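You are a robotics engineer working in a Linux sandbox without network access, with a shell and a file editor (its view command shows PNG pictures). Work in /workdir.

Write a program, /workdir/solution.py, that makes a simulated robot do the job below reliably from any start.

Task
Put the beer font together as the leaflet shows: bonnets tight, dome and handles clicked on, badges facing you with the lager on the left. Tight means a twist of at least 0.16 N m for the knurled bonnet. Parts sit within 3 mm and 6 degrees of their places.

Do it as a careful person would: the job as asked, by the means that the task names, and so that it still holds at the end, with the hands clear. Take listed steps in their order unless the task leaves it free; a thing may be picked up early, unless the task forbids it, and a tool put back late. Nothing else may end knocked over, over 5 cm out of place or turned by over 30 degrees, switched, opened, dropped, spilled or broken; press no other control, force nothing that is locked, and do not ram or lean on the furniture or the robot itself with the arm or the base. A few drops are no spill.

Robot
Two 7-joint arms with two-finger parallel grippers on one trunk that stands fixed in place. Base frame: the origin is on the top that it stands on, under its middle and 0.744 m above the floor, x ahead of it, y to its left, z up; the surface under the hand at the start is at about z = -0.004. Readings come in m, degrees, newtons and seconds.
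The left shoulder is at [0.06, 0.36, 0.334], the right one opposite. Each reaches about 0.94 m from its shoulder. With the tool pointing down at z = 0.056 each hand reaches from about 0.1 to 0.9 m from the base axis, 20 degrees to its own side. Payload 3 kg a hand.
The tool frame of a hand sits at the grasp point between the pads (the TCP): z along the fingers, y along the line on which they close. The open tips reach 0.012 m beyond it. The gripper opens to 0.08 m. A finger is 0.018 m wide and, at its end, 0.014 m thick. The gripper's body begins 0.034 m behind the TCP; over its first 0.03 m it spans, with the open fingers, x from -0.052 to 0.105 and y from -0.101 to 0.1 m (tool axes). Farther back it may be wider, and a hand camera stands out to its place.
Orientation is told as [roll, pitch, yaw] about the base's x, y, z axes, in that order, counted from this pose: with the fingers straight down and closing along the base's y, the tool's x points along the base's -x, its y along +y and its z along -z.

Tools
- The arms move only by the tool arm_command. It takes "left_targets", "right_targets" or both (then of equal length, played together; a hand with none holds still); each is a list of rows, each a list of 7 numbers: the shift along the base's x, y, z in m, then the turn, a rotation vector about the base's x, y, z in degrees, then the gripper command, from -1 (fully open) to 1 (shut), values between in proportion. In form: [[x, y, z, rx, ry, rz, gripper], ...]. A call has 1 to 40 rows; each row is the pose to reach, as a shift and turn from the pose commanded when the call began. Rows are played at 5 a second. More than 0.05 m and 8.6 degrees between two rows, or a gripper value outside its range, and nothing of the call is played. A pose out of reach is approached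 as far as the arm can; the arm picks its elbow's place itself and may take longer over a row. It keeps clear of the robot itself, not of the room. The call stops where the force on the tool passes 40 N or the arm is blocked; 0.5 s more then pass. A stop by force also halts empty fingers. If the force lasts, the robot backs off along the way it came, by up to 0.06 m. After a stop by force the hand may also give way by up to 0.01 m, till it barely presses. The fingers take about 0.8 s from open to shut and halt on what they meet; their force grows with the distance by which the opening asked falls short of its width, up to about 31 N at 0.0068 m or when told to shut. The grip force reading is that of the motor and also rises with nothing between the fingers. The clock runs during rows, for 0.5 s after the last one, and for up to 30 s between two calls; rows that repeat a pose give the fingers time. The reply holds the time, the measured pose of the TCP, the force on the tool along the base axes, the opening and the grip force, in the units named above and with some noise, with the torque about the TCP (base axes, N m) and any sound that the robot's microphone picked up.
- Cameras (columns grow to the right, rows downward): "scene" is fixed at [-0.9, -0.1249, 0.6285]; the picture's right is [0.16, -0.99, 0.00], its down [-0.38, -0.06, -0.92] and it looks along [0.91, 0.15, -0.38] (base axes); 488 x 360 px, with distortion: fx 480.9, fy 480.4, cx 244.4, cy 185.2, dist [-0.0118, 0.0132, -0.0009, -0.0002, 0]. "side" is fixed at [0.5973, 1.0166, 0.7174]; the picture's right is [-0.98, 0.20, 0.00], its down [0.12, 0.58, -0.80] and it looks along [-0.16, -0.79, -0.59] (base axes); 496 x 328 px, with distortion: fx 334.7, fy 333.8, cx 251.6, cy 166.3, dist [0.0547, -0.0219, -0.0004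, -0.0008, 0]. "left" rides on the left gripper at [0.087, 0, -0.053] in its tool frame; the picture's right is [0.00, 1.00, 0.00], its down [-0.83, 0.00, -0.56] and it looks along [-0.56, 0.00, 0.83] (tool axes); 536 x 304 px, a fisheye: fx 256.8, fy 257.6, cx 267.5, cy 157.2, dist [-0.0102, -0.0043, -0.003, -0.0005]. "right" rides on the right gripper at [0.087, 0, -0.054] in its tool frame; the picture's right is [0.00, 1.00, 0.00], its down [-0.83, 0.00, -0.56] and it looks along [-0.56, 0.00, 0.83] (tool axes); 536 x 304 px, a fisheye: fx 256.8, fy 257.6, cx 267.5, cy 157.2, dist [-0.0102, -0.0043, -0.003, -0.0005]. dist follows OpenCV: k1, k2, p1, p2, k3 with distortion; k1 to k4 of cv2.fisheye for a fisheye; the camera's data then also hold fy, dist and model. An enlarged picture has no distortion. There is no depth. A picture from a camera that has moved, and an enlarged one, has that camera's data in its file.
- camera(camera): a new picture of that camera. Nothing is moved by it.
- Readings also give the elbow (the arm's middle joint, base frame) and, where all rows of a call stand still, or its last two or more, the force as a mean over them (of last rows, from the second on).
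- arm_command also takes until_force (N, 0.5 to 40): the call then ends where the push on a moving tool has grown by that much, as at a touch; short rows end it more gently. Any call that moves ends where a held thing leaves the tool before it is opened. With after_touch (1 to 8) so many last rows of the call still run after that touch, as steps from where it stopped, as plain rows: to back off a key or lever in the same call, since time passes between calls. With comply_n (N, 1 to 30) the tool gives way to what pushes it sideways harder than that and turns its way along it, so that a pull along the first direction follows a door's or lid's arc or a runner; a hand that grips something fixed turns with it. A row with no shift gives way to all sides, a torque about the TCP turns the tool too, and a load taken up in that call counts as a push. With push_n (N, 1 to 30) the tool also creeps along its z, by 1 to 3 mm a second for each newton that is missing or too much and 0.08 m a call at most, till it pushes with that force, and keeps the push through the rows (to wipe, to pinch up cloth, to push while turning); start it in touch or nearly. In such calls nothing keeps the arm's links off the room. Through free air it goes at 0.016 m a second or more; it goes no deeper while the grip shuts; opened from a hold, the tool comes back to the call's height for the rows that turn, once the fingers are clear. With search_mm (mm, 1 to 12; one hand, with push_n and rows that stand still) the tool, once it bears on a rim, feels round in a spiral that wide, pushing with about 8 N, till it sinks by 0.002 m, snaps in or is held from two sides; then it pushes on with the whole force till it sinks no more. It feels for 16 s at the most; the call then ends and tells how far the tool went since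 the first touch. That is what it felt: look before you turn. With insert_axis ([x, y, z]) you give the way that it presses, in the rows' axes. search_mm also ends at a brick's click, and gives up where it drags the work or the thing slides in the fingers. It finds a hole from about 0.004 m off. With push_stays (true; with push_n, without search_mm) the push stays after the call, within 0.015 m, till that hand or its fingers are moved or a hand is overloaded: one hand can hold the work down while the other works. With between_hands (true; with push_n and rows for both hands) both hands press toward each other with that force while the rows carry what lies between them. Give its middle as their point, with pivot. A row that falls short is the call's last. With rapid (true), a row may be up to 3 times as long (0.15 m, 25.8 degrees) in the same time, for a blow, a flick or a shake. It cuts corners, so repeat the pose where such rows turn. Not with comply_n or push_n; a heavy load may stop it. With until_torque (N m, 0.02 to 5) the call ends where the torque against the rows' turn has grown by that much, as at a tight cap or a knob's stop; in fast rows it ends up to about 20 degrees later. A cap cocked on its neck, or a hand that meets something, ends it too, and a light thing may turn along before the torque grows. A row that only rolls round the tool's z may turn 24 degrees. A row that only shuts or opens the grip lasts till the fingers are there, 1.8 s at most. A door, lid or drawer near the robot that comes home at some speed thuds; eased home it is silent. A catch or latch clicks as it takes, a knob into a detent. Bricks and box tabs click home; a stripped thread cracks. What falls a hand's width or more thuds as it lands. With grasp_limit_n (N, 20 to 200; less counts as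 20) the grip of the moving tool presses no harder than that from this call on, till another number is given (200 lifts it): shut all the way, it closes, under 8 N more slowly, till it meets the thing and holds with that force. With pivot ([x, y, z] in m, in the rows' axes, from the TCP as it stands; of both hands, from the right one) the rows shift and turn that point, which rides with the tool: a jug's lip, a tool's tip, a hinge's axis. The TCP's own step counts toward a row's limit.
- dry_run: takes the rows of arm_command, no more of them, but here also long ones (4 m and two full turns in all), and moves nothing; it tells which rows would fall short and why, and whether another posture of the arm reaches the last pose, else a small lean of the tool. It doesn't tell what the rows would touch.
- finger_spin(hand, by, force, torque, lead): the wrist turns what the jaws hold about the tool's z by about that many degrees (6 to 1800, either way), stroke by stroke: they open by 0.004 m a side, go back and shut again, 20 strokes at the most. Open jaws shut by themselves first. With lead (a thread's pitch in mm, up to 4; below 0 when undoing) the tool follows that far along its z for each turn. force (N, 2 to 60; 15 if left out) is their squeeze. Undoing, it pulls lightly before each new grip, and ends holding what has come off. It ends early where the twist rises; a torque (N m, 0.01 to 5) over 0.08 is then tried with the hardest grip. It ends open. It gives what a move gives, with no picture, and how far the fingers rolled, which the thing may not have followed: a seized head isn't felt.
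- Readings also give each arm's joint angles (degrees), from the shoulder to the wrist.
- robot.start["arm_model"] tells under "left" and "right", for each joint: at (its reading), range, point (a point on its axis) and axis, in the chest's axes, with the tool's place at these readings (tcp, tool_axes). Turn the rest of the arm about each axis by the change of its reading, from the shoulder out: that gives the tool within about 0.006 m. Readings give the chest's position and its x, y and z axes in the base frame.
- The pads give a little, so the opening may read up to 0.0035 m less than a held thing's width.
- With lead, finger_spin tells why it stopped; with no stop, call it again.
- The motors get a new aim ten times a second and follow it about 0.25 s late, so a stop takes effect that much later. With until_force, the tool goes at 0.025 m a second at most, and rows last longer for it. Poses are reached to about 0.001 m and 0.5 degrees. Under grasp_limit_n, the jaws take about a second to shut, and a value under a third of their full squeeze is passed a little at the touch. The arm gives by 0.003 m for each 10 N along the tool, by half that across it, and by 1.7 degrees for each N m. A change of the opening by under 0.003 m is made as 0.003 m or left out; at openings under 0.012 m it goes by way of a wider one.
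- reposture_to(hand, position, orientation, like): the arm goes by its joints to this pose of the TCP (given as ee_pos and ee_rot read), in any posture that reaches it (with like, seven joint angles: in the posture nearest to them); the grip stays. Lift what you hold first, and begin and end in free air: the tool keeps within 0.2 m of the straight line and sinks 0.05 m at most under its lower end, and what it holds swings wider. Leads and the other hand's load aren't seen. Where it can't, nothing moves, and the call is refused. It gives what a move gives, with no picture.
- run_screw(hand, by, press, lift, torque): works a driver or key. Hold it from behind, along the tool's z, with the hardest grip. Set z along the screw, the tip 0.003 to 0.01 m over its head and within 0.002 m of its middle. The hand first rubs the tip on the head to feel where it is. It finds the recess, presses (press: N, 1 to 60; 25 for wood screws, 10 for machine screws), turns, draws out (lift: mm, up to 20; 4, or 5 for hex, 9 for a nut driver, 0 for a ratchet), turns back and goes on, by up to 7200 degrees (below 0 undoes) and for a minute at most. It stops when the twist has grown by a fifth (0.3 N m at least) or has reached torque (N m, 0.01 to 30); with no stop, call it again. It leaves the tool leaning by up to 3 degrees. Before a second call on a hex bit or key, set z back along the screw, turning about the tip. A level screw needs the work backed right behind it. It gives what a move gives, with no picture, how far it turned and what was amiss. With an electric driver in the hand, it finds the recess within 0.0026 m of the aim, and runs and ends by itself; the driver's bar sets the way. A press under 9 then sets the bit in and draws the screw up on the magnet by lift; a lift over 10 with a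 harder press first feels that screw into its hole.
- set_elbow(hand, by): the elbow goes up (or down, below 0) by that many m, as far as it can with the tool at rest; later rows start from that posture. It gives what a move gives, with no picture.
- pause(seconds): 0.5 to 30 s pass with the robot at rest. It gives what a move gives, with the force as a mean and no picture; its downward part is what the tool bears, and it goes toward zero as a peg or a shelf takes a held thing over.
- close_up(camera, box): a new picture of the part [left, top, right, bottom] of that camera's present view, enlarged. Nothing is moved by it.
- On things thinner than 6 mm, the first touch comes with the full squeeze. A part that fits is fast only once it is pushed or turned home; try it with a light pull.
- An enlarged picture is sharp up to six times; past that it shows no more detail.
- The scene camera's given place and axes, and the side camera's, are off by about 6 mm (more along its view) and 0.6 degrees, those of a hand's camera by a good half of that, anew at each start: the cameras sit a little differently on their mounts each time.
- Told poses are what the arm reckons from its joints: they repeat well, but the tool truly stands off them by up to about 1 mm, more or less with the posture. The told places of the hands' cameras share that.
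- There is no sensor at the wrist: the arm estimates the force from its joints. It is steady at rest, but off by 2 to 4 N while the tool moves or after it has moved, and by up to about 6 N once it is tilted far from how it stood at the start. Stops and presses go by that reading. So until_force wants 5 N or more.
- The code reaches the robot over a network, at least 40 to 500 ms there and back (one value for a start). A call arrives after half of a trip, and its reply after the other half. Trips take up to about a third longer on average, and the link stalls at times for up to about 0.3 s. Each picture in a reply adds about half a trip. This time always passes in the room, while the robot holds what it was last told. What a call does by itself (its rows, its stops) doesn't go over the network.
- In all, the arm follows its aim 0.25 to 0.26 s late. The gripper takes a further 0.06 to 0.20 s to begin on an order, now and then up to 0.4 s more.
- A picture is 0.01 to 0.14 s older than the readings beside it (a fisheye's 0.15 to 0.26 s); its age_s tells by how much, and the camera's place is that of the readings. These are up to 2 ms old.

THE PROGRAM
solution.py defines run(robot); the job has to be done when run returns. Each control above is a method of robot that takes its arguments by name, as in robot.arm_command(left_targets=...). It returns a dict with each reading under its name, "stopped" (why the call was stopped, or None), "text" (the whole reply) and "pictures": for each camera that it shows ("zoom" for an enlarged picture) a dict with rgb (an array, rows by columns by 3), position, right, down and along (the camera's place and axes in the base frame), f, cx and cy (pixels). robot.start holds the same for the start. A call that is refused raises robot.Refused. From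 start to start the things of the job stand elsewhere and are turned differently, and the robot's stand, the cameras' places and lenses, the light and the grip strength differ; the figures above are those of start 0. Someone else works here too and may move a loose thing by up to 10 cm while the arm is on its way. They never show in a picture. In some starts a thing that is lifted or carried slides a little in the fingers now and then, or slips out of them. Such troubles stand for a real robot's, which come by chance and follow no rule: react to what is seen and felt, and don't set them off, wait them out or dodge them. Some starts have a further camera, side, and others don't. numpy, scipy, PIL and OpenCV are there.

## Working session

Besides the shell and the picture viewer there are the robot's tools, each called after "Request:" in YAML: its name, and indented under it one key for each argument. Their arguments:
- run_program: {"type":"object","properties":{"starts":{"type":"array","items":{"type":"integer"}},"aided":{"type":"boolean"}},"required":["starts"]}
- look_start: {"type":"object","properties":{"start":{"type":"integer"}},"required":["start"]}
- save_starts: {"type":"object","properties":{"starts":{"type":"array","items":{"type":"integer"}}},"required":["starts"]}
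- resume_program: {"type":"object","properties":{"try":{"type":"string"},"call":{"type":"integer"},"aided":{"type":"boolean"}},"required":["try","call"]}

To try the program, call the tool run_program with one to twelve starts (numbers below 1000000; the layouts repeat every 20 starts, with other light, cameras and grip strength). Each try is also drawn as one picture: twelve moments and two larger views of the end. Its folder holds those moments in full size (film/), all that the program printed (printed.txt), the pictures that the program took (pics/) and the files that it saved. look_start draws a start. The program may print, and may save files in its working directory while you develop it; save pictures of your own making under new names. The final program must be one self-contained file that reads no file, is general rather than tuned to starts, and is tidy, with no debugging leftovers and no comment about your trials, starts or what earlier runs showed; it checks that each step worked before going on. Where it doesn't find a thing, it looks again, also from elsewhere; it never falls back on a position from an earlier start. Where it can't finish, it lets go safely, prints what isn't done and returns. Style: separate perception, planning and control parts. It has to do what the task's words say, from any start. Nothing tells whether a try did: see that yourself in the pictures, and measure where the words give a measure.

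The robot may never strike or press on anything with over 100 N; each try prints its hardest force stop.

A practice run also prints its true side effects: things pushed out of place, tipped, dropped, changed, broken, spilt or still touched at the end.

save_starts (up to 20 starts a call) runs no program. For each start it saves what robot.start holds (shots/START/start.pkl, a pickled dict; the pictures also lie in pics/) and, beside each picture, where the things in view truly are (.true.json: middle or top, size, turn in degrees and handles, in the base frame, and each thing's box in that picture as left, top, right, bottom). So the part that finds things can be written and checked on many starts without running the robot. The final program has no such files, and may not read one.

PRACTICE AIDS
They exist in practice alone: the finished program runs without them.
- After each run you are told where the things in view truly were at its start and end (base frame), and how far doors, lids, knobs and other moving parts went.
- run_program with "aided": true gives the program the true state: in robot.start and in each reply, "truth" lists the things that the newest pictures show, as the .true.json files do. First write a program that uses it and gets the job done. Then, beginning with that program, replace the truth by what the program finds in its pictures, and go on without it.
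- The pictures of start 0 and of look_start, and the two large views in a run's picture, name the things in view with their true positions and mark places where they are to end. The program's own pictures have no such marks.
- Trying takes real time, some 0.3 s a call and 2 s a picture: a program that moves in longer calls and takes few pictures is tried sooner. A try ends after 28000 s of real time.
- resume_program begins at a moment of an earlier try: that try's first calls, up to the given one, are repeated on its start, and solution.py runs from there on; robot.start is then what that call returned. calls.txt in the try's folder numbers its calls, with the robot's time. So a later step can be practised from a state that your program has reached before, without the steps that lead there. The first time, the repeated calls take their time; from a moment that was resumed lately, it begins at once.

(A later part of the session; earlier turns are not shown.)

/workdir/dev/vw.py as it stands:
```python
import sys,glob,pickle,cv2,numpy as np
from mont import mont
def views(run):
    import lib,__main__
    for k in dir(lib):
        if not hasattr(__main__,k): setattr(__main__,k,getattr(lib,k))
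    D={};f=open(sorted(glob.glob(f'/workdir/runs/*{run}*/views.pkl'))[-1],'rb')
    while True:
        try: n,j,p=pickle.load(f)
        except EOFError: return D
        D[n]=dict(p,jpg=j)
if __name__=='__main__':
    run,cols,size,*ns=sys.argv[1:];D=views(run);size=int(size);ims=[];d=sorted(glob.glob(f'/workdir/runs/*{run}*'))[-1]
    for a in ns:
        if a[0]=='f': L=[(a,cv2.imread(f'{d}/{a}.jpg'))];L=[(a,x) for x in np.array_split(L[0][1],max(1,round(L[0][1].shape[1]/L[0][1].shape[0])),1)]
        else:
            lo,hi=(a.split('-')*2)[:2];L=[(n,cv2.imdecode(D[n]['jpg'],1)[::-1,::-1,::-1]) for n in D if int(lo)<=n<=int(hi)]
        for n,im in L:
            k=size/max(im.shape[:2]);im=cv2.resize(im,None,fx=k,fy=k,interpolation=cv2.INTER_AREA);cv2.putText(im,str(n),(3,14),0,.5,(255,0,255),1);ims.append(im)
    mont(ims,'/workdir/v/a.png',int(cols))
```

View /workdir/v/a.png

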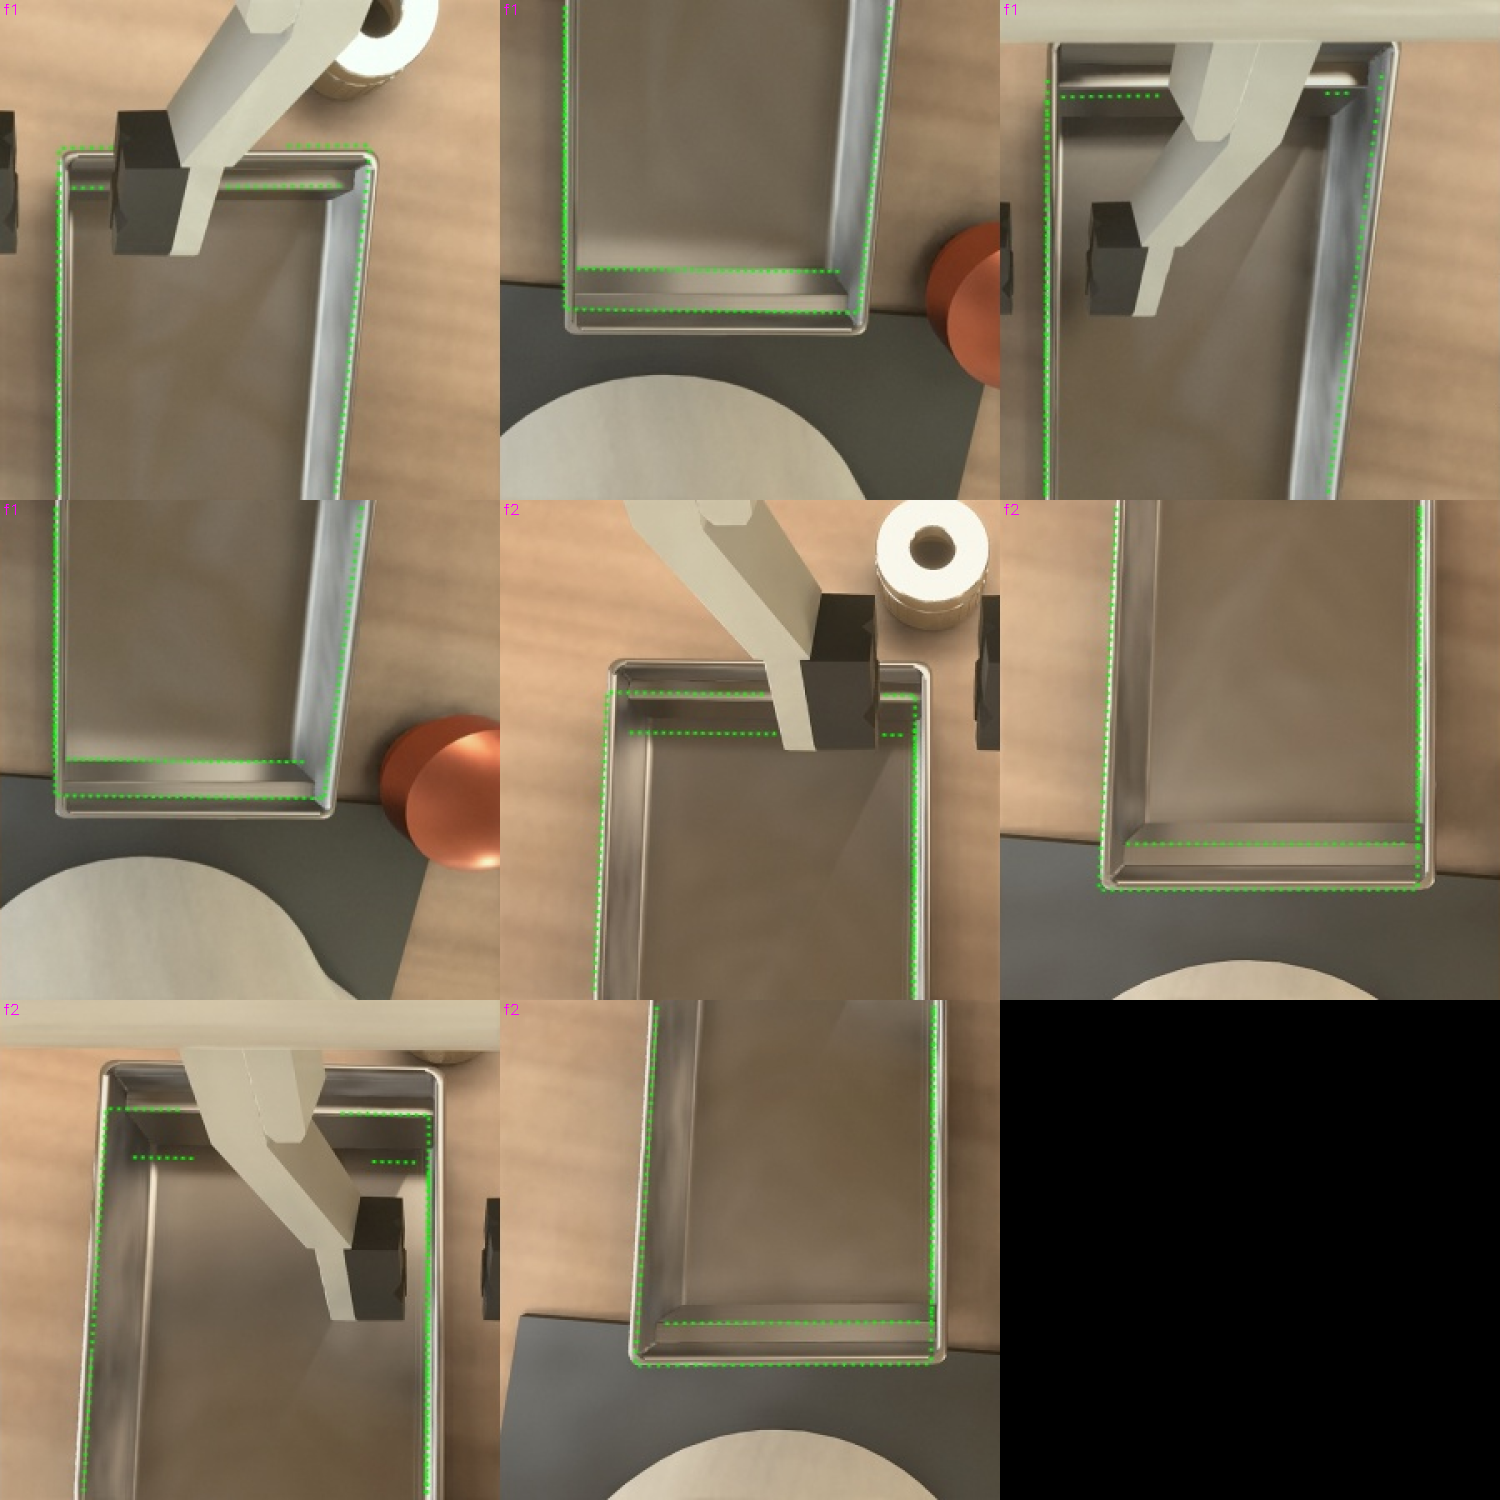

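```bash
cd /workdir; head -30 runs/026_start14/log.txt | cut -c1-200 | grep -v "^#"; grep -v "^#" runs/026_start14/log.txt | head -24 | cut -c1-200; python3 -c "
for r in ('13','14','15'):
    L=open(f'/workdir/runs/026_start{r}/truth.txt').read().split('\n')
    T=eval(L[40].split(' ',1)[1])
    print(r)
    for t in T: print('  ',{k:v for k,v in t.items() if k in ('name','centre','size','yaw','tilt','foot_top_z')})
" | sed "s/'//g" | cut -c1-170; cat dev/rl.py
```

```text
  #1 t3/2 repos l  [145.5, 848.1, 467.2] F [-0.7, 0.5, 0.2] w 79.9 0.0 [-80, -12, 0, 112, 0, 80, 0]  M [-0.07, -0.14, 0.18] R [-0.1, -0.2, 79.7]  
  #2 t4/3 pause l  [145.9, 847.9, 467.3] F [-0.8, 0.7, 0.1] w 79.9 0.0   M [-0.08, -0.14, 0.17] R [0.0, -0.2, 79.7]  
  #5 t8/6 repos r  [536.7, -581.2, 417.3] F [0.5, -0.7, -0.8] w 79.9 0.1 [-25, -6, 1, 113, 0, 73, 15]  M [0.04, 0.09, 0.08] R [-0.4, 0.0, -39.9]  
  #6 t11/9 repos r  [146.7, -848.0, 467.9] F [0.6, -0.5, -1.2] w 79.9 0.1 [-80, -12, 0, 112, 0, 80, 0]  M [-0.05, 0.19, -0.06] R [-0.2, 0.0, -79.9]  
  #7 t12/10 pause r  [146.7, -847.9, 467.8] F [0.5, -0.4, -1.3] w 79.9 0.2   M [-0.04, 0.18, -0.06] R [-0.2, 0.0, -79.9]  
  #10 t16/13 repos l  [434.9, 489.0, 445.5] F [-0.9, 2.5, -0.7] w 79.9 0.1 [-19, -13, 2, 114, -3, 104, -8]  M [-0.43, -0.11, 0.18] R [-0.1, 25.0, 10.0]  
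  #11 t17/14 pause l  [434.8, 489.5, 445.5] F [-1.0, 2.4, -0.9] w 79.9 0.1   M [-0.43, -0.12, 0.18] R [-0.1, 25.0, 10.0]  
  #15 t19/17 repos l  [553.9, 205.1, 445.3] F [3.2, 0.2, -2.3] w 79.9 0.2 [16, 10, 1, 87, 1, 109, 2]  M [-0.15, 0.33, 0.15] R [0.2, 25.1, -15.1]  
  #16 t20/18 pause l  [553.8, 205.3, 445.3] F [2.8, 0.3, -2.5] w 79.9 0.1   M [-0.13, 0.31, 0.15] R [0.0, 25.1, -15.0]  
  #20 t23/21 repos l  [395.0, -3.2, 445.1] F [2.8, -0.5, -2.6] w 79.9 0.0 [42, 5, 6, 93, -1, 107, -2]  M [0.05, 0.4, 0.24] R [0.2, 24.9, -49.9]  
  #21 t24/22 pause l  [395.5, -3.1, 445.0] F [3.0, -0.4, -2.6] w 79.9 0.1   M [0.04, 0.41, 0.25] R [0.1, 24.9, -49.8]  
  #25 t27/25 repos l  [193.3, 69.9, 445.7] F [1.4, -2.0, -1.3] w 79.9 0.0 [66, -26, 0, 126, 0, 105, 0]  M [0.18, 0.1, 0.16] R [-0.1, 24.8, -65.0]  
  #26 t28/26 pause l  [193.4, 69.8, 445.6] F [1.2, -2.1, -1.4] w 79.9 0.0   M [0.2, 0.07, 0.15] R [-0.1, 24.8, -65.0]  
  #30 t32/31 repos l  [465.0, 412.9, 454.0] F [1.6, -1.0, -0.9] w 79.9 0.1 [-7, -19, -1, 119, 0, 93, 0]  M [0.08, 0.09, 0.19] R [-0.2, 12.6, 7.5]  
  #31 t34/33 repos l  [146.2, 848.0, 467.7] F [-0.3, 1.1, 1.0] w 79.9 0.1 [-79, -12, 0, 112, 0, 80, 0]  M [-0.08, 0.0, 0.18] R [0.1, 0.0, 80.0]  
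  #32 t38/36 repos r  [433.6, -490.5, 446.3] F [-0.5, -1.3, -1.6] w 79.9 0.0 [-17, -13, 0, 114, -3, 104, -8]  M [0.12, 0.01, 0.03] R [0.1, 24.9, -10.0]  
  #33 t39/36 pause r  [433.6, -490.5, 446.3] F [-0.4, -1.3, -1.5] w 79.9 0.1   M [0.11, 0.01, 0.03] R [0.1, 24.9, -10.0]  
  #37 t42/40 repos r  [553.8, -206.1, 446.4] F [-0.5, -0.1, -1.4] w 79.9 0.1 [15, 10, 2, 87, 0, 109, 2]  M [-0.02, 0.0, 0.0] R [-0.4, 25.0, 14.9]  
  #38 t43/41 pause r  [553.4, -206.4, 446.6] F [-0.4, -1.4, -1.5] w 79.9 0.2   M [0.1, 0.04, -0.11] R [-0.2, 24.9, 14.8]  
  #42 t45/44 repos r  [395.6, 1.6, 446.0] F [0.1, -1.8, -1.3] w 79.9 0.0 [45, 5, 3, 93, -1, 107, -2]  M [0.14, 0.11, -0.06] R [-0.3, 25.1, 49.8]  
  #43 t46/45 pause r  [395.9, 1.8, 446.0] F [-0.7, -1.9, -1.5] w 79.9 0.0   M [0.12, 0.08, -0.02] R [-0.2, 25.1, 49.7]  
  #47 t50/49 repos r  [194.3, -69.8, 445.5] F [0.5, -1.4, -1.8] w 79.9 0.1 [66, -26, -1, 126, 0, 105, 1]  M [0.17, 0.04, -0.04] R [-0.1, 25.1, 65.0]  
  #48 t51/49 pause r  [194.3, -69.8, 445.6] F [0.5, -1.4, -1.7] w 79.9 0.1   M [0.19, 0.03, -0.04] R [-0.1, 25.1, 65.0]  
  #52 t69/81 repos r  [209.9, 49.6, 240.3] F [1.0, -0.8, 0.3] w 79.9 0.2 [65, -11, 5, 146, 1, 45, 9]  M [0.1, 0.05, 0.05] R [-0.2, 0.1, 59.9]  
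  #53 t70/82 pause r  [209.8, 49.6, 240.1] F [1.0, -0.8, 0.2] w 79.9 0.1   M [0.11, 0.06, 0.05] R [-0.2, 0.1, 59.9]  
  #58 t74/87 repos r  [542.1, -401.0, 349.6] F [0.2, -0.8, -0.1] w 79.9 0.0 [-6, -12, 1, 129, 0, 63, 5]  M [0.02, 0.07, -0.08] R [0.1, 0.1, -10.0]  
  #59 t77/89 repos r  [146.0, -847.5, 467.8] F [1.1, -0.7, -0.3] w 79.9 0.2 [-80, -12, 0, 112, 0, 80, 0]  M [0.04, 0.12, 0.04] R [0.0, 0.2, -80.1]  
  #60 t80/92 repos l  [479.2, 459.7, 373.5] F [-0.9, 0.1, -0.7] w 79.9 0.1 [-12, -22, -1, 135, -1, 67, -3]  M [-0.08, -0.15, 0.23] R [0.3, 0.2, 10.1]  
  #61 t83/94 repos l  [267.1, 82.9, 274.0] F [0.5, 0.1, 0.3] w 79.9 0.0 [53, -32, 0, 159, 0, 53, -7]  M [0.04, 0.14, 0.2] R [-0.1, -0.2, -60.0]  
  #62 t84/94 pause l  [267.5, 83.0, 274.2] F [0.5, 0.3, 0.3] w 79.9 0.1   M [0.03, 0.15, 0.2] R [-0.2, -0.2, -59.9]  
  #1 t3/2 repos l  [145.5, 848.1, 467.2] F [-0.7, 0.5, 0.2] w 79.9 0.0 [-80, -12, 0, 112, 0, 80, 0]  M [-0.07, -0.14, 0.18] R [-0.1, -0.2, 79.7]  
  #2 t4/3 pause l  [145.9, 847.9, 467.3] F [-0.8, 0.7, 0.1] w 79.9 0.0   M [-0.08, -0.14, 0.17] R [0.0, -0.2, 79.7]  
  #5 t8/6 repos r  [536.7, -581.2, 417.3] F [0.5, -0.7, -0.8] w 79.9 0.1 [-25, -6, 1, 113, 0, 73, 15]  M [0.04, 0.09, 0.08] R [-0.4, 0.0, -39.9]  
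  #6 t11/9 repos r  [146.7, -848.0, 467.9] F [0.6, -0.5, -1.2] w 79.9 0.1 [-80, -12, 0, 112, 0, 80, 0]  M [-0.05, 0.19, -0.06] R [-0.2, 0.0, -79.9]  
  #7 t12/10 pause r  [146.7, -847.9, 467.8] F [0.5, -0.4, -1.3] w 79.9 0.2   M [-0.04, 0.18, -0.06] R [-0.2, 0.0, -79.9]  
  #10 t16/13 repos l  [434.9, 489.0, 445.5] F [-0.9, 2.5, -0.7] w 79.9 0.1 [-19, -13, 2, 114, -3, 104, -8]  M [-0.43, -0.11, 0.18] R [-0.1, 25.0, 10.0]  
  #11 t17/14 pause l  [434.8, 489.5, 445.5] F [-1.0, 2.4, -0.9] w 79.9 0.1   M [-0.43, -0.12, 0.18] R [-0.1, 25.0, 10.0]  
  #15 t19/17 repos l  [553.9, 205.1, 445.3] F [3.2, 0.2, -2.3] w 79.9 0.2 [16, 10, 1, 87, 1, 109, 2]  M [-0.15, 0.33, 0.15] R [0.2, 25.1, -15.1]  
  #16 t20/18 pause l  [553.8, 205.3, 445.3] F [2.8, 0.3, -2.5] w 79.9 0.1   M [-0.13, 0.31, 0.15] R [0.0, 25.1, -15.0]  
  #20 t23/21 repos l  [395.0, -3.2, 445.1] F [2.8, -0.5, -2.6] w 79.9 0.0 [42, 5, 6, 93, -1, 107, -2]  M [0.05, 0.4, 0.24] R [0.2, 24.9, -49.9]  
  #21 t24/22 pause l  [395.5, -3.1, 445.0] F [3.0, -0.4, -2.6] w 79.9 0.1   M [0.04, 0.41, 0.25] R [0.1, 24.9, -49.8]  
  #25 t27/25 repos l  [193.3, 69.9, 445.7] F [1.4, -2.0, -1.3] w 79.9 0.0 [66, -26, 0, 126, 0, 105, 0]  M [0.18, 0.1, 0.16] R [-0.1, 24.8, -65.0]  
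  #26 t28/26 pause l  [193.4, 69.8, 445.6] F [1.2, -2.1, -1.4] w 79.9 0.0   M [0.2, 0.07, 0.15] R [-0.1, 24.8, -65.0]  
  #30 t32/31 repos l  [465.0, 412.9, 454.0] F [1.6, -1.0, -0.9] w 79.9 0.1 [-7, -19, -1, 119, 0, 93, 0]  M [0.08, 0.09, 0.19] R [-0.2, 12.6, 7.5]  
  #31 t34/33 repos l  [146.2, 848.0, 467.7] F [-0.3, 1.1, 1.0] w 79.9 0.1 [-79, -12, 0, 112, 0, 80, 0]  M [-0.08, 0.0, 0.18] R [0.1, 0.0, 80.0]  
  #32 t38/36 repos r  [433.6, -490.5, 446.3] F [-0.5, -1.3, -1.6] w 79.9 0.0 [-17, -13, 0, 114, -3, 104, -8]  M [0.12, 0.01, 0.03] R [0.1, 24.9, -10.0]  
  #33 t39/36 pause r  [433.6, -490.5, 446.3] F [-0.4, -1.3, -1.5] w 79.9 0.1   M [0.11, 0.01, 0.03] R [0.1, 24.9, -10.0]  
  #37 t42/40 repos r  [553.8, -206.1, 446.4] F [-0.5, -0.1, -1.4] w 79.9 0.1 [15, 10, 2, 87, 0, 109, 2]  M [-0.02, 0.0, 0.0] R [-0.4, 25.0, 14.9]  
  #38 t43/41 pause r  [553.4, -206.4, 446.6] F [-0.4, -1.4, -1.5] w 79.9 0.2   M [0.1, 0.04, -0.11] R [-0.2, 24.9, 14.8]  
  #42 t45/44 repos r  [395.6, 1.6, 446.0] F [0.1, -1.8, -1.3] w 79.9 0.0 [45, 5, 3, 93, -1, 107, -2]  M [0.14, 0.11, -0.06] R [-0.3, 25.1, 49.8]  
  #43 t46/45 pause r  [395.9, 1.8, 446.0] F [-0.7, -1.9, -1.5] w 79.9 0.0   M [0.12, 0.08, -0.02] R [-0.2, 25.1, 49.7]  
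  #47 t50/49 repos r  [194.3, -69.8, 445.5] F [0.5, -1.4, -1.8] w 79.9 0.1 [66, -26, -1, 126, 0, 105, 1]  M [0.17, 0.04, -0.04] R [-0.1, 25.1, 65.0]  
  #48 t51/49 pause r  [194.3, -69.8, 445.6] F [0.5, -1.4, -1.7] w 79.9 0.1   M [0.19, 0.03, -0.04] R [-0.1, 25.1, 65.0]  
  #52 t69/81 repos r  [209.9, 49.6, 240.3] F [1.0, -0.8, 0.3] w 79.9 0.2 [65, -11, 5, 146, 1, 45, 9]  M [0.1, 0.05, 0.05] R [-0.2, 0.1, 59.9]  
13
   {name: steel drip tray, centre: [0.218, 0.549, 0.002], size: [0.178, 0.089, 0.024], yaw: 53.0, tilt: 0, foot_top_z: [-0.01, 0.014]}
   {name: black drip grid, centre: [0.161, -0.026, 0.0], size: [0.17, 0.081, 0.02], yaw: 116.0, tilt: 0, foot_top_z: [-0.01, 0.01]}
   {name: red seat seal, centre: [0.153, 0.163, -0.005], size: [0.016, 0.015, 0.009], yaw: 39.0, tilt: 0, foot_top_z: [-0.01, -0.001]}
   {name: white piston, centre: [0.263, -0.112, 0.015], size: [0.016, 0.016, 0.049], yaw: 108.0, tilt: 0, foot_top_z: [-0.01, 0.04]}
   {name: yellow lager badge, centre: [0.349, -0.046, 0.029], size: [0.051, 0.008, 0.057], yaw: -84.0, tilt: 0, foot_top_z: [0.0, 0.057]}
   {name: red seat seal, centre: [0.224, 0.339, -0.005], size: [0.016, 0.015, 0.009], yaw: -134.0, tilt: 0, foot_top_z: [-0.01, -0.001]}
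   {name: white piston, centre: [0.519, -0.157, 0.015], size: [0.016, 0.016, 0.049], yaw: -158.0, tilt: 0, foot_top_z: [-0.01, 0.04]}
   {name: green cider badge, centre: [0.36, -0.144, 0.029], size: [0.051, 0.008, 0.057], yaw: -84.0, tilt: 0, foot_top_z: [0.0, 0.057]}
   {name: knurled bonnet, centre: [0.462, 0.22, -0.002], size: [0.034, 0.034, 0.015], yaw: 35.0, tilt: 0, foot_top_z: [-0.01, 0.005]}
   {name: black tap handle, centre: [0.42, 0.061, 0.002], size: [0.026, 0.026, 0.071], yaw: 99.0, tilt: 88, foot_top_z: [-0.016, 0.019]}
   {name: knurled bonnet, centre: [0.289, 0.364, -0.002], size: [0.034, 0.034, 0.015], yaw: 151.0, tilt: 0, foot_top_z: [-0.01, 0.005]}
   {name: black tap handle, centre: [0.515, -0.072, 0.002], size: [0.026, 0.026, 0.071], yaw: -162.0, tilt: 87, foot_top_z: [-0.013, 0.016]}
   {name: copper dome cap, centre: [0.379, 0.46, 0.004], size: [0.051, 0.051, 0.028], yaw: -65.0, tilt: 0, foot_top_z: [-0.01, 0.018]}
14
   {name: steel drip tray, centre: [0.248, 0.365, 0.01], size: [0.173, 0.086, 0.023], yaw: 5.0, tilt: 0, foot_top_z: [-0.002, 0.021]}
   {name: black drip grid, centre: [0.128, 0.063, 0.008], size: [0.165, 0.079, 0.019], yaw: 93.0, tilt: 0, foot_top_z: [-0.002, 0.018]}
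   {name: red seat seal, centre: [0.37, 0.242, 0.003], size: [0.015, 0.015, 0.009], yaw: 19.0, tilt: 0, foot_top_z: [-0.002, 0.007]}
   {name: white piston, centre: [0.451, -0.195, 0.022], size: [0.016, 0.016, 0.048], yaw: -136.0, tilt: 0, foot_top_z: [-0.002, 0.046]}
   {name: yellow lager badge, centre: [0.273, -0.126, 0.036], size: [0.05, 0.008, 0.056], yaw: -95.0, tilt: 0, foot_top_z: [0.008, 0.064]}
   {name: red seat seal, centre: [0.451, 0.414, 0.003], size: [0.015, 0.015, 0.009], yaw: 131.0, tilt: 0, foot_top_z: [-0.002, 0.007]}
   {name: white piston, centre: [0.104, -0.165, 0.022], size: [0.016, 0.016, 0.048], yaw: -93.0, tilt: 0, foot_top_z: [-0.002, 0.046]}
   {name: green cider badge, centre: [0.265, -0.222, 0.036], size: [0.05, 0.008, 0.056], yaw: -95.0, tilt: 0, foot_top_z: [0.008, 0.064]}
   {name: knurled bonnet, centre: [0.501, 0.148, 0.006], size: [0.033, 0.033, 0.014], yaw: 161.0, tilt: 0, foot_top_z: [-0.002, 0.013]}
   {name: black tap handle, centre: [0.395, -0.099, 0.01], size: [0.025, 0.025, 0.069], yaw: 13.0, tilt: 87, foot_top_z: [-0.01, 0.029]}
   {name: knurled bonnet, centre: [0.374, 0.332, 0.006], size: [0.033, 0.033, 0.014], yaw: 97.0, tilt: 0, foot_top_z: [-0.002, 0.013]}
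   {name: black tap handle, centre: [0.381, -0.174, 0.015], size: [0.025, 0.025, 0.069], yaw: 51.0, tilt: 78, foot_top_z: [-0.006, 0.036]}
   {name: copper dome cap, centre: [0.172, 0.266, 0.012], size: [0.05, 0.05, 0.027], yaw: 89.0, tilt: 0, foot_top_z: [-0.002, 0.025]}
   {name: pillar candle, centre: [0.867, -0.156, 0.162], size: [0.064, 0.064, 0.088], yaw: 85.0, tilt: 0, foot_top_z: [0.118, 0.207]}
   {name: pillar candle, centre: [0.855, -0.285, 0.155], size: [0.066, 0.066, 0.074], yaw: 85.0, tilt: 0, foot_top_z: [0.118, 0.193]}
15
   {name: steel drip tray, centre: [0.159, 0.022, 0.004], size: [0.169, 0.085, 0.023], yaw: -116.0, tilt: 0, foot_top_z: [-0.007, 0.015]}
   {name: black drip grid, centre: [0.203, -0.218, 0.002], size: [0.162, 0.077, 0.019], yaw: 83.0, tilt: 0, foot_top_z: [-0.007, 0.012]}
   {name: red seat seal, centre: [0.144, -0.11, -0.003], size: [0.015, 0.014, 0.008], yaw: -164.0, tilt: 0, foot_top_z: [-0.007, 0.001]}
   {name: white piston, centre: [0.373, -0.153, 0.016], size: [0.015, 0.015, 0.047], yaw: 80.0, tilt: 0, foot_top_z: [-0.007, 0.04]}
   {name: yellow lager badge, centre: [0.375, -0.246, 0.03], size: [0.049, 0.008, 0.054], yaw: -86.0, tilt: 0, foot_top_z: [0.002, 0.057]}
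   {name: red seat seal, centre: [0.113, 0.163, -0.003], size: [0.015, 0.014, 0.008], yaw: -171.0, tilt: 0, foot_top_z: [-0.007, 0.001]}
   {name: white piston, centre: [0.595, -0.221, 0.016], size: [0.015, 0.015, 0.047], yaw: -1.0, tilt: 0, foot_top_z: [-0.007, 0.04]}
   {name: green cider badge, centre: [0.381, -0.34, 0.03], size: [0.049, 0.008, 0.054], yaw: -86.0, tilt: 0, foot_top_z: [0.002, 0.057]}
   {name: knurled bonnet, centre: [0.582, 0.069, 0.0], size: [0.032, 0.032, 0.014], yaw: 1.0, tilt: 0, foot_top_z: [-0.007, 0.007]}
   {name: black tap handle, centre: [0.531, -0.13, 0.004], size: [0.024, 0.024, 0.068], yaw: -39.0, tilt: 87, foot_top_z: [-0.013, 0.021]}
   {name: knurled bonnet, centre: [0.323, 0.27, 0.0], size: [0.032, 0.032, 0.014], yaw: 59.0, tilt: 0, foot_top_z: [-0.007, 0.007]}
   {name: black tap handle, centre: [0.545, -0.272, 0.004], size: [0.024, 0.024, 0.068], yaw: -23.0, tilt: 87, foot_top_z: [-0.015, 0.022]}
   {name: copper dome cap, centre: [0.229, 0.263, 0.006], size: [0.049, 0.049, 0.026], yaw: 5.0, tilt: 0, foot_top_z: [-0.007, 0.019]}
"loads views and scenes saved by a run"
from lib import *
import vw,functools
@functools.lru_cache(None)
def allviews(run): return vw.views(run)
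def rundir(run): return sorted(glob.glob(f'/workdir/runs/{run}*'))[-1]
def mk(run,p):
    c=Cam();c.correction=p['corr'];c.cast=p['cast'];v=unpack(dict(p,jpg=allviews(run)[p['n']]['jpg']),c);v.hand=p['more'];v.n=p['n'];return v
def fresh(*things):
    for t in things:
        if t.kind in KINDS: t.solids=KINDS[t.kind].solids
        if t.kind=='font': t.solids=font_shape()
        if t.kind=='stand': t.solids=stand_shape()
        if t.kind=='rack': t.solids=rack_shape()
def seekdata(run,name):
    allviews(run);P,S=pickle.load(open(f'{rundir(run)}/{name}.pkl','rb'));fresh(*S.things());V=[mk(run,p) for p in P];S.mask(V);return V,S
def fits(run):
    allviews(run);f=open(f'{rundir(run)}/fits.pkl','rb')
    while True:
        try: k,who,g,th,P,oth=pickle.load(f)
        except EOFError: return
        fresh(g,th,*oth);yield k,who,g,th,P,oth
def colours(v,pts):
    px=v.project(pts);r,g,b=((5.0+sample(v.smooth,px))/v.camera.cast).T
    return np.stack([np.log(r/g),np.log(g/b),np.maximum(r,g)/v.light],1)[v.seen(px)>.9]
class FakeRobot:
    def __init__(s,start): s.start=start
def state(run,n):
    import __main__,lib
    for k in dir(lib):
        if not hasattr(__main__,k): setattr(__main__,k,getattr(lib,k))
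    scene,arms,title,start=pickle.load(open(f'{rundir(run)}/state{n}.pkl','rb'));fresh(*scene.things())
    job=Job(FakeRobot(start));job.rig.planner.scene=scene
    for a,x in zip(job.rig.arms,arms): a.camera.correction,a.camera.cast,a.parked,a.opening,a.load=x
    return job
def zoom(v,th,p,r,size=330,others=()):
    m=th.point(*p);c=v.project(m);k=size/(2*r/v.pixel_size(m));M=np.array([[k,0,size/2-k*c[0]],[0,k,size/2-k*c[1]]])
    im=cv2.warpAffine((255*(v.rgb[...,::-1]/255.)**0.8).astype(np.uint8),M,(size,size),flags=cv2.INTER_CUBIC)
    P,_=v.outline(th,r/10,others)
    for u,w in (v.project(P)-c)*k+size/2: cv2.circle(im,(int(u*16),int(w*16)),12,(0,255,0),-1,cv2.LINE_AA,4)
    return im[::-1,::-1]
```

```bash
cd /workdir; cat src/e_fit.py; cat dev/dbg.py
```

```text
def match(thing, views, offsets, tolerance, others=(), samples=400):
    """From 0 to 1, how well the views show the thing's edges, for each offset from its place."""
    middle, radius = thing.ball()
    sums, most = np.zeros((2, len(offsets))), 1
    for view in views:
        rows = np.flatnonzero(view.contains(view.project(middle + offsets),
                                            -0.4 * radius / view.pixel_size(middle)))
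        if not len(rows):
            continue
        points, along = thing.outline(view.eye, max(1.3 * tolerance, radius / 16),
                                      [*others, *view.hand])
        if len(points):
            some = np.linspace(0, len(points) - 1, min(samples, len(points))).astype(int)
            for part in np.array_split(rows, len(rows) // 4000 + 1):
                sums[:, part] += view.agreement(points[some], along[some], offsets[part], tolerance)
            most = max(most, len(some))
    return sums[0] / (sums[1] + 0.2 * most)


def grade(thing, views, tolerance, others=()):
    """From 0 to 1, how well the views show the thing's edges. Its worst side counts for more."""
    middle, radius = thing.ball()
    sums, most = np.zeros((2, 4)), 60
    for view in views:
        if not view.shows(middle, 0.4 * radius):
            continue
        points, along = thing.outline(view.eye, radius / 20, [*others, *view.hand])
        outward = np.cross(along, points - view.eye)
        outward *= np.sign((outward * (points - middle)).sum(1))[:, None]
        across = np.cross(unit(middle - view.eye), thing.pose[:3, 1])
        sides = np.round(np.arctan2(outward @ across, outward @ thing.pose[:3, 1]) * 2 / math.pi) % 4
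        for side in np.unique(sides):
            sums[:, int(side)] += view.agreement(points[sides == side], along[sides == side],
                                                 np.zeros((1, 3)), tolerance)[:, 0]
        most = max(most, len(points))
    overall = sums[0].sum() / (sums[1].sum() + most * min(0.05 * len(views), 0.5))
    return 0.6 * overall + 0.4 * ((sums[0] + 4 * overall) / (sums[1] + 4)).min()


def best_match(guesses, views, offsets, tolerance, others=(), toll=0.0):
    """The guess, shifted by one of the offsets, that the views bear out best.

    The toll is taken off the score for each metre of the shift.
    """
    scores = np.array([match(guess, views, offsets, tolerance, others) for guess in guesses])
    guess, offset = np.unravel_index((scores - toll * length(offsets)).argmax(), scores.shape)
    return guesses[guess].at(shift(offsets[offset]) @ guesses[guess].pose)


def freedom(millimetres, degrees=0, percent=0.0, axes=DOWNWARD):
    """How far a thing may be from its guess: along and about the axes of a pose, and in size."""
    spread = np.diag([*np.broadcast_to(millimetres, 3) * MM,
                      *np.radians(np.broadcast_to(degrees, 3)), percent / 100])
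    return block_diag(axes[:3, :3], axes[:3, :3], 1) @ spread


def edge_errors(thing, view, reach, others):
    """How far the thing's edges lie from those in a view.

    Returns the errors, their weights, the size of a pixel, and how the errors change with the
    thing's pose and size (7 columns) and with the camera's pose on its mount (6 columns).
    """
    points, along = view.outline(thing, thing.ball()[1] / 36, others)
    if len(points) < 4:
        return None
    planes, weight = view.edge_planes(points, along, reach)
    lever, ray, axes = points - thing.origin, points - view.eye, view.pose[:3, :3]
    return ((ray * planes).sum(1), weight, np.full(len(ray), view.pixel_size(points.mean(0))),
            np.column_stack([planes, np.cross(lever, planes), (lever * planes).sum(1)]),
            -np.hstack([planes @ axes, np.cross(ray, planes) @ axes]))


def robust_step(errors, weight, pixel, effect, reach, state):
    """The step that best removes the errors, for unknowns that should each stay within 1 of 0."""
    step = np.zeros(len(state))
    for share in (1, 0.7, 0.5, 0.35, 0.25, 0.25):
        spread = np.maximum(share * reach, 0.6 * pixel)
        trust = 0.2 * weight / (spread * (1 + ((errors + effect @ step) / spread) ** 2)) ** 2
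        step = np.linalg.solve(effect.T @ (effect * trust[:, None]) + np.eye(len(state)),
                               -effect.T @ (errors * trust) - state)
    return step


def fit(thing, views, spread, reaches, others=()):
    """The thing with its edges drawn onto those of the views, over shrinking reaches (mm)."""
    views = [view for view in views if view.shows(*thing.ball())]
    state, scale = np.zeros(7), thing.scale
    for reach in np.array(reaches) * MM:
        terms = [edge_errors(thing, view, reach, others) for view in views]
        if not any(terms):
            break
        errors, weight, pixel, effect, _ = map(np.concatenate, zip(*filter(None, terms)))
        step = robust_step(errors, weight, pixel, effect @ spread, reach, state)
        state += step
        thing = thing.at(nudged(thing.pose, spread @ step), scale * (1 + spread[6] @ state))
    return thing


def pads_in(view):
    return Thing("pads", pad_edges(view.opening), view.tool)


def colour_cast(views):
    """The colour that the white of the fingers has in these views."""
    colours = []
    for view in views:
        beside_pads = lattice([8.8], np.array([1, -1]) * (view.opening / MM / 2 + 11.5), span(3, 1))
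        pixels = view.project(apply(view.tool, beside_pads * MM))
        colours.append(sample(view.smooth, pixels[view.contains(pixels)]))
    white = 5.0 + np.median(np.vstack(colours), 0)
    return white / white.max()


def centre_camera(camera, views):
    """Sets a camera's place on its mount by where it sees its own finger pads."""
    pads = pads_in(views[0])
    offsets = lattice(span(0.01, 0.0008), span(0.01, 0.0008), span(0.015, 0.0015))
    seen = best_match([pads], views, offsets @ views[0].told[:3, :3].T, 0.0008)
    seen = fit(seen, views, freedom(3), (1, 0.5))
    camera.correction = shift((pads.origin - seen.origin) @ views[0].told[:3, :3])
    camera.cast = colour_cast(views)


def calibrate(font, font_views, pad_views, reaches):
    """Fits the font's pose and size together with the cameras' poses on their mounts."""
    cameras = list(dict.fromkeys(view.camera for view in font_views))
    spread = block_diag(freedom(20, (0, 0, 10), 10), *[freedom(3, 0.5)[:6, :6]] * len(cameras))
    state = np.zeros(len(spread))
    for reach in np.array(reaches) * MM:
        terms = []
        for view in font_views + pad_views:
            of_font = view in font_views
            found = (edge_errors(font, view, reach, ()) if of_font
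                     else edge_errors(pads_in(view), view, 0.0006, ()))
            if found:
                effect = [found[3] * of_font] + [found[4] * (c is view.camera) for c in cameras]
                terms.append((found[0], found[1] * (1 if of_font else 5), found[2],
                              np.hstack(effect) @ spread))
        step = robust_step(*map(np.concatenate, zip(*terms)), reach, state)
        state += step
        step = spread @ step
        font = font.at(nudged(font.pose, step), font.scale * (1 + step[6]))
        for camera, change in zip(cameras, step[7:].reshape(-1, 6)):
            camera.correction = camera.correction @ nudged(np.eye(4), change)
    return font


import pickle, time, os
np.set_printoptions(suppress=True,linewidth=200,precision=2)
class Spy:
    "logs every call; keeps the pictures' data"
    def __init__(s,robot):
        s.r=robot;s.start=robot.start;s.Refused=robot.Refused;s.n=0;s.f=open('log.txt','w');s.t0=time.time();s.truth=[];s.k=0;s.setbacks=0;s.dump=open('fits.pkl','wb');s.views=open('views.pkl','wb')
    def log(s,*a):
        print(*a,file=s.f,flush=True)
    def __getattr__(s,name):
        def call(**kw):
            side=kw.get('hand') or kw.get('camera') or ('left' if 'left_targets' in kw else 'right' if 'right_targets' in kw else s.__dict__.get('side','left'))
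            s.side=side
            brief=' '.join(f'{k}={v}' if not k.endswith('targets') else f'{len(v)}x{np.round(np.array(v[-1][:3])*1e3,1).tolist()}' for k,v in kw.items() if k not in('hand','camera','position','orientation','like','box','seconds'))
            try: o=getattr(s.r,name)(**kw)
            except s.Refused as e:
                s.log('REFUSED',name,side,np.round(kw.get('like',[])),np.round(kw.get('position',[]),3),e);raise
            s.n+=1
            if s.n>1100: raise SystemExit
            if 'time' in o:
                std=('stopped','text','time','pictures','truth','chest position','chest axes')
                extra={k:v for k,v in o.items() if k not in std and not k.startswith(('left_','right_')) and 'joints allow' not in k and not k.startswith('stopped in')}
                s.log(f"  #{s.n} t{o['time']:.0f}/{time.time()-s.t0:.0f}",name[:5],side[0],brief,np.round(np.array(o[side+'_ee_pos'])*1e3,1).tolist(),'F',o[side+'_force'],'w',round(o[side+'_width']*1e3,1),o[side+'_gripper_force'],np.round(o[side+'_joint angles']).astype(int).tolist() if name=='reposture_to' else '','LIKE '+str(np.round(kw['like'])) if 'like' in kw and np.abs(np.array(kw['like'])-o[side+'_joint angles']).max()>8 else '','M',o[side+'_moment'],'R',o[side+'_ee_rot'],'STOP '+o['stopped'][11:].replace(' hand): the force on the tool changed by as much as was asked',' uf)').replace('; the commanded pose now lies on the row\'s line, as far along as the tool got','') if o['stopped'] else '','EXTRA '+str(extra) if extra else '')
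                if name=='finger_spin' or o['stopped'] or 'search_mm' in kw: print(s.n,o['text'],file=open('texts.txt','a'))
            if o.get('truth'): s.truth=o['truth'];print(s.n,o['truth'],file=open('truth.txt','a'))
            return o
        return call
def pack(v):
    return dict(n=v.n,f=v.focal,cx=v.centre[0],cy=v.centre[1],told=v.told,side=v.camera.arm.side,corr=v.camera.correction.copy(),cast=getattr(v.camera,'cast',None),hand=(v.tool,v.opening),more=v.hand)
def _tile(v,th,others,size=300):
    k=size/max(v.rgb.shape[:2]);im=cv2.resize((255*(v.rgb[...,::-1]/255.)**0.75).astype(np.uint8),None,fx=k,fy=k,interpolation=cv2.INTER_AREA)
    P,_=v.outline(th,v.pixel_size(th.ball()[0])*9,others)
    for u,w in (v.project(P)+.5)*k-.5: cv2.circle(im,(int(u*16),int(w*16)),8,(0,255,0),-1,cv2.LINE_AA,4)
    return im[::-1,::-1]
def _install(S):
    import sys
    G=globals();depth=[0]
    e0=Camera.enlarge
    def enlarge(self,box):
        v=e0(self,box);v.n=S.n;pickle.dump((S.n,cv2.imencode('.jpg',v.rgb,[cv2.IMWRITE_JPEG_QUALITY,95])[1],pack(v)),S.views);S.views.flush();return v
    Camera.enlarge=enlarge
    def wrapfit(name,oi):
        f0=G[name]
        def f(*a,**k):
            depth[0]+=1
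            try: r=f0(*a,**k)
            finally: depth[0]-=1
            g,V=a[:2]
            if depth[0]==0 and 0<len(V)<=4 and g.kind!='pads':
                th=r[1] if isinstance(r,tuple) else r;oth=a[oi] if len(a)>oi else k.get('others',());S.k+=1
                R=V[-1].tool[:3,:3];who=sys._getframe(1).f_code.co_name
                c=g.drawn(g.ball()[0]) if g.kind!='font' else g.drawn(V[-1].tool[:3,3])
                S.log(f'FIT{S.k} {who} {g.kind} tool-d',(th.point(c)-g.point(c))@R*1e3,np.degrees(difference(g.pose,th.pose)[3:]@R),f's{th.scale/g.scale:.3f} g{grade(g,V,.0004,oth):.2f}>{grade(th,V,.0004,oth):.2f}',f'm{r[0]:.2f}' if isinstance(r,tuple) else '')
                cv2.imwrite(f'f{S.k}.jpg',np.hstack([_tile(v,th,oth) for v in V]))
                pickle.dump((S.k,who,g,th,[pack(v) for v in V],list(oth)),S.dump);S.dump.flush()
            return r
        G[name]=f
    wrapfit('fit',4);wrapfit('settle',4)
    for n,i in (('find_in_hand',9),('find_seated',2),('find_from_near',2)):
        if n in G: wrapfit(n,i)
    s0=Scene.seek
    def seek(self,name,views,*a,**k):
        t=time.time();depth[0]+=1
        try: r=s0(self,name,views,*a,**k)
        finally: depth[0]-=1
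        S.log('SEEK',name,len(views),[(round(float(m),2),(th.ball()[0]*1e3).round().tolist(),round(float(th.axis[2]),2)) for m,th in r],f'{time.time()-t:.0f}s')
        pickle.dump(([pack(v) for v in views],self),open(f'seek{S.n}_{name[:4]}.pkl','wb'));return r
    Scene.seek=seek
    c0=Planner.choose
    def choose(self,parts,step,*a,**k):
        t=time.time();pickle.dump((self.scene,step),open(f'scene{S.n}.pkl','wb'));r=c0(self,parts,step,*a,**k)
        S.log(f'CHOOSE @{S.n}',step.title,r and (r[1].side,'tilt',round(angle_between(r[2].grip[:3,2],-UP)*np.sign(r[2].grip[2,0]+1e-9)),round(float(r[2].cost),2),round(float(r[3].cost),2),round(float(r[3].opening),3)),f'{time.time()-t:.0f}s');return r
    Planner.choose=choose
    def after(cls,name,fn):
        f0=getattr(cls,name)
        def f(self,*a,**k):
            r=f0(self,*a,**k);fn(r,self,*a);return r
        setattr(cls,name,f)
    def true(kind,near):
        c=[x for x in S.truth if kind in x['name']]
        return min(c,key=lambda x:length(x['centre']-near)) if c else None
    def cmp(th):
        m=th.point(th.drawn(th.corners()).min(0)/2+th.drawn(th.corners()).max(0)/2);x=true(th.kind,m)
        return '' if not x else f"true-belief {((x['centre']-m)*1e3).round(1)} tilt {x.get('tilt',0)}/{angle_between(th.axis,UP):.0f}"
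    after(Fitter,'enter',lambda r,self,arm,step,font,seat:S.log('ENTER',step.title,r,font.drawn(arm.held.origin)-step.seat,cmp(arm.held)))
    after(Fitter,'fasten',lambda r,self,arm,step,*a:S.log('FASTEN',step.title,r))
    after(Handler,'check_load',lambda r,self,arm:S.log('LOAD',cmp(arm.held)))
    after(Fitter,'seen_on_seat',lambda r,self,step,font,views:S.log('SEEN',step.title,r and (step.is_home(font,r),font.drawn(r.origin)-step.seat,cmp(r))))
    after(Planner,'to_regrasp',lambda r,self,part:S.log('MEND',part.kind,r.arm.side,r.hold.cost,r.approach.cost))
    after(Planner,'to_shift',lambda r,self,part,seat:S.log('SHIFT',part.kind,r[0],r[1] and (r[1].arm.side,r[1].hold.cost,r[1].stopover.pose[:3,3].round(3))))
    i0=Setback.__init__
    def init(self,*a):
        i0(self,*a)
        if not isinstance(self,Refusal): S.log('SETBACK',*a);S.setbacks+=1
        if S.setbacks>G.get('MAX_SETBACKS',9): raise SystemExit
    Setback.__init__=init
    for c in list(G.values()):
        if isinstance(c,type) and c.__module__==Job.__module__ and c.__name__!='Job':
            c.__module__='__main__';setattr(sys.modules['__main__'],c.__name__,c)
    d0=Job.do
    def do(self,step):
        pickle.dump((self.rig.scene,[(a.camera.correction,a.camera.cast,a.parked,a.opening,a.load) for a in self.rig.arms],step.title,S.start0),open(f'state{S.n}.pkl','wb'))
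        S.log(f'STEP @{S.n}',step.title)
        if step.title==G.get('STOP_AT'): raise SystemExit
        return d0(self,step)
    Job.do=do
    if 'RESUME' in G:
        scene,arms,title,S.start=pickle.loads(G['RESUME'])
        def prepare(self):
            self.rig.planner.scene=scene;self.fitter=Fitter(self.rig)
            scene.font.solids=font_shape();scene.stand.solids=stand_shape()
            for t in scene.loose+list(scene.fitted.values()): t.solids=KINDS[t.kind].solids
            for a,x in zip(self.rig.arms,arms): a.camera.correction,a.camera.cast,a.parked,a.opening,a.load=x
            self.steps[:]=self.steps[[s.title for s in self.steps].index(title):];self.rig.arms[0].rest()
        Job.prepare=prepare
    S.start0={k:v for k,v in S.start.items() if k!='truth'}
    S.start0['pictures']={k:dict(p,rgb=np.zeros((*p['rgb'].shape[:2],0),np.uint8)) for k,p in S.start['pictures'].items()}
_run=run
def run(robot):
    S=Spy(robot);_install(S)
    try: _run(S)
    except SystemExit: pass
```

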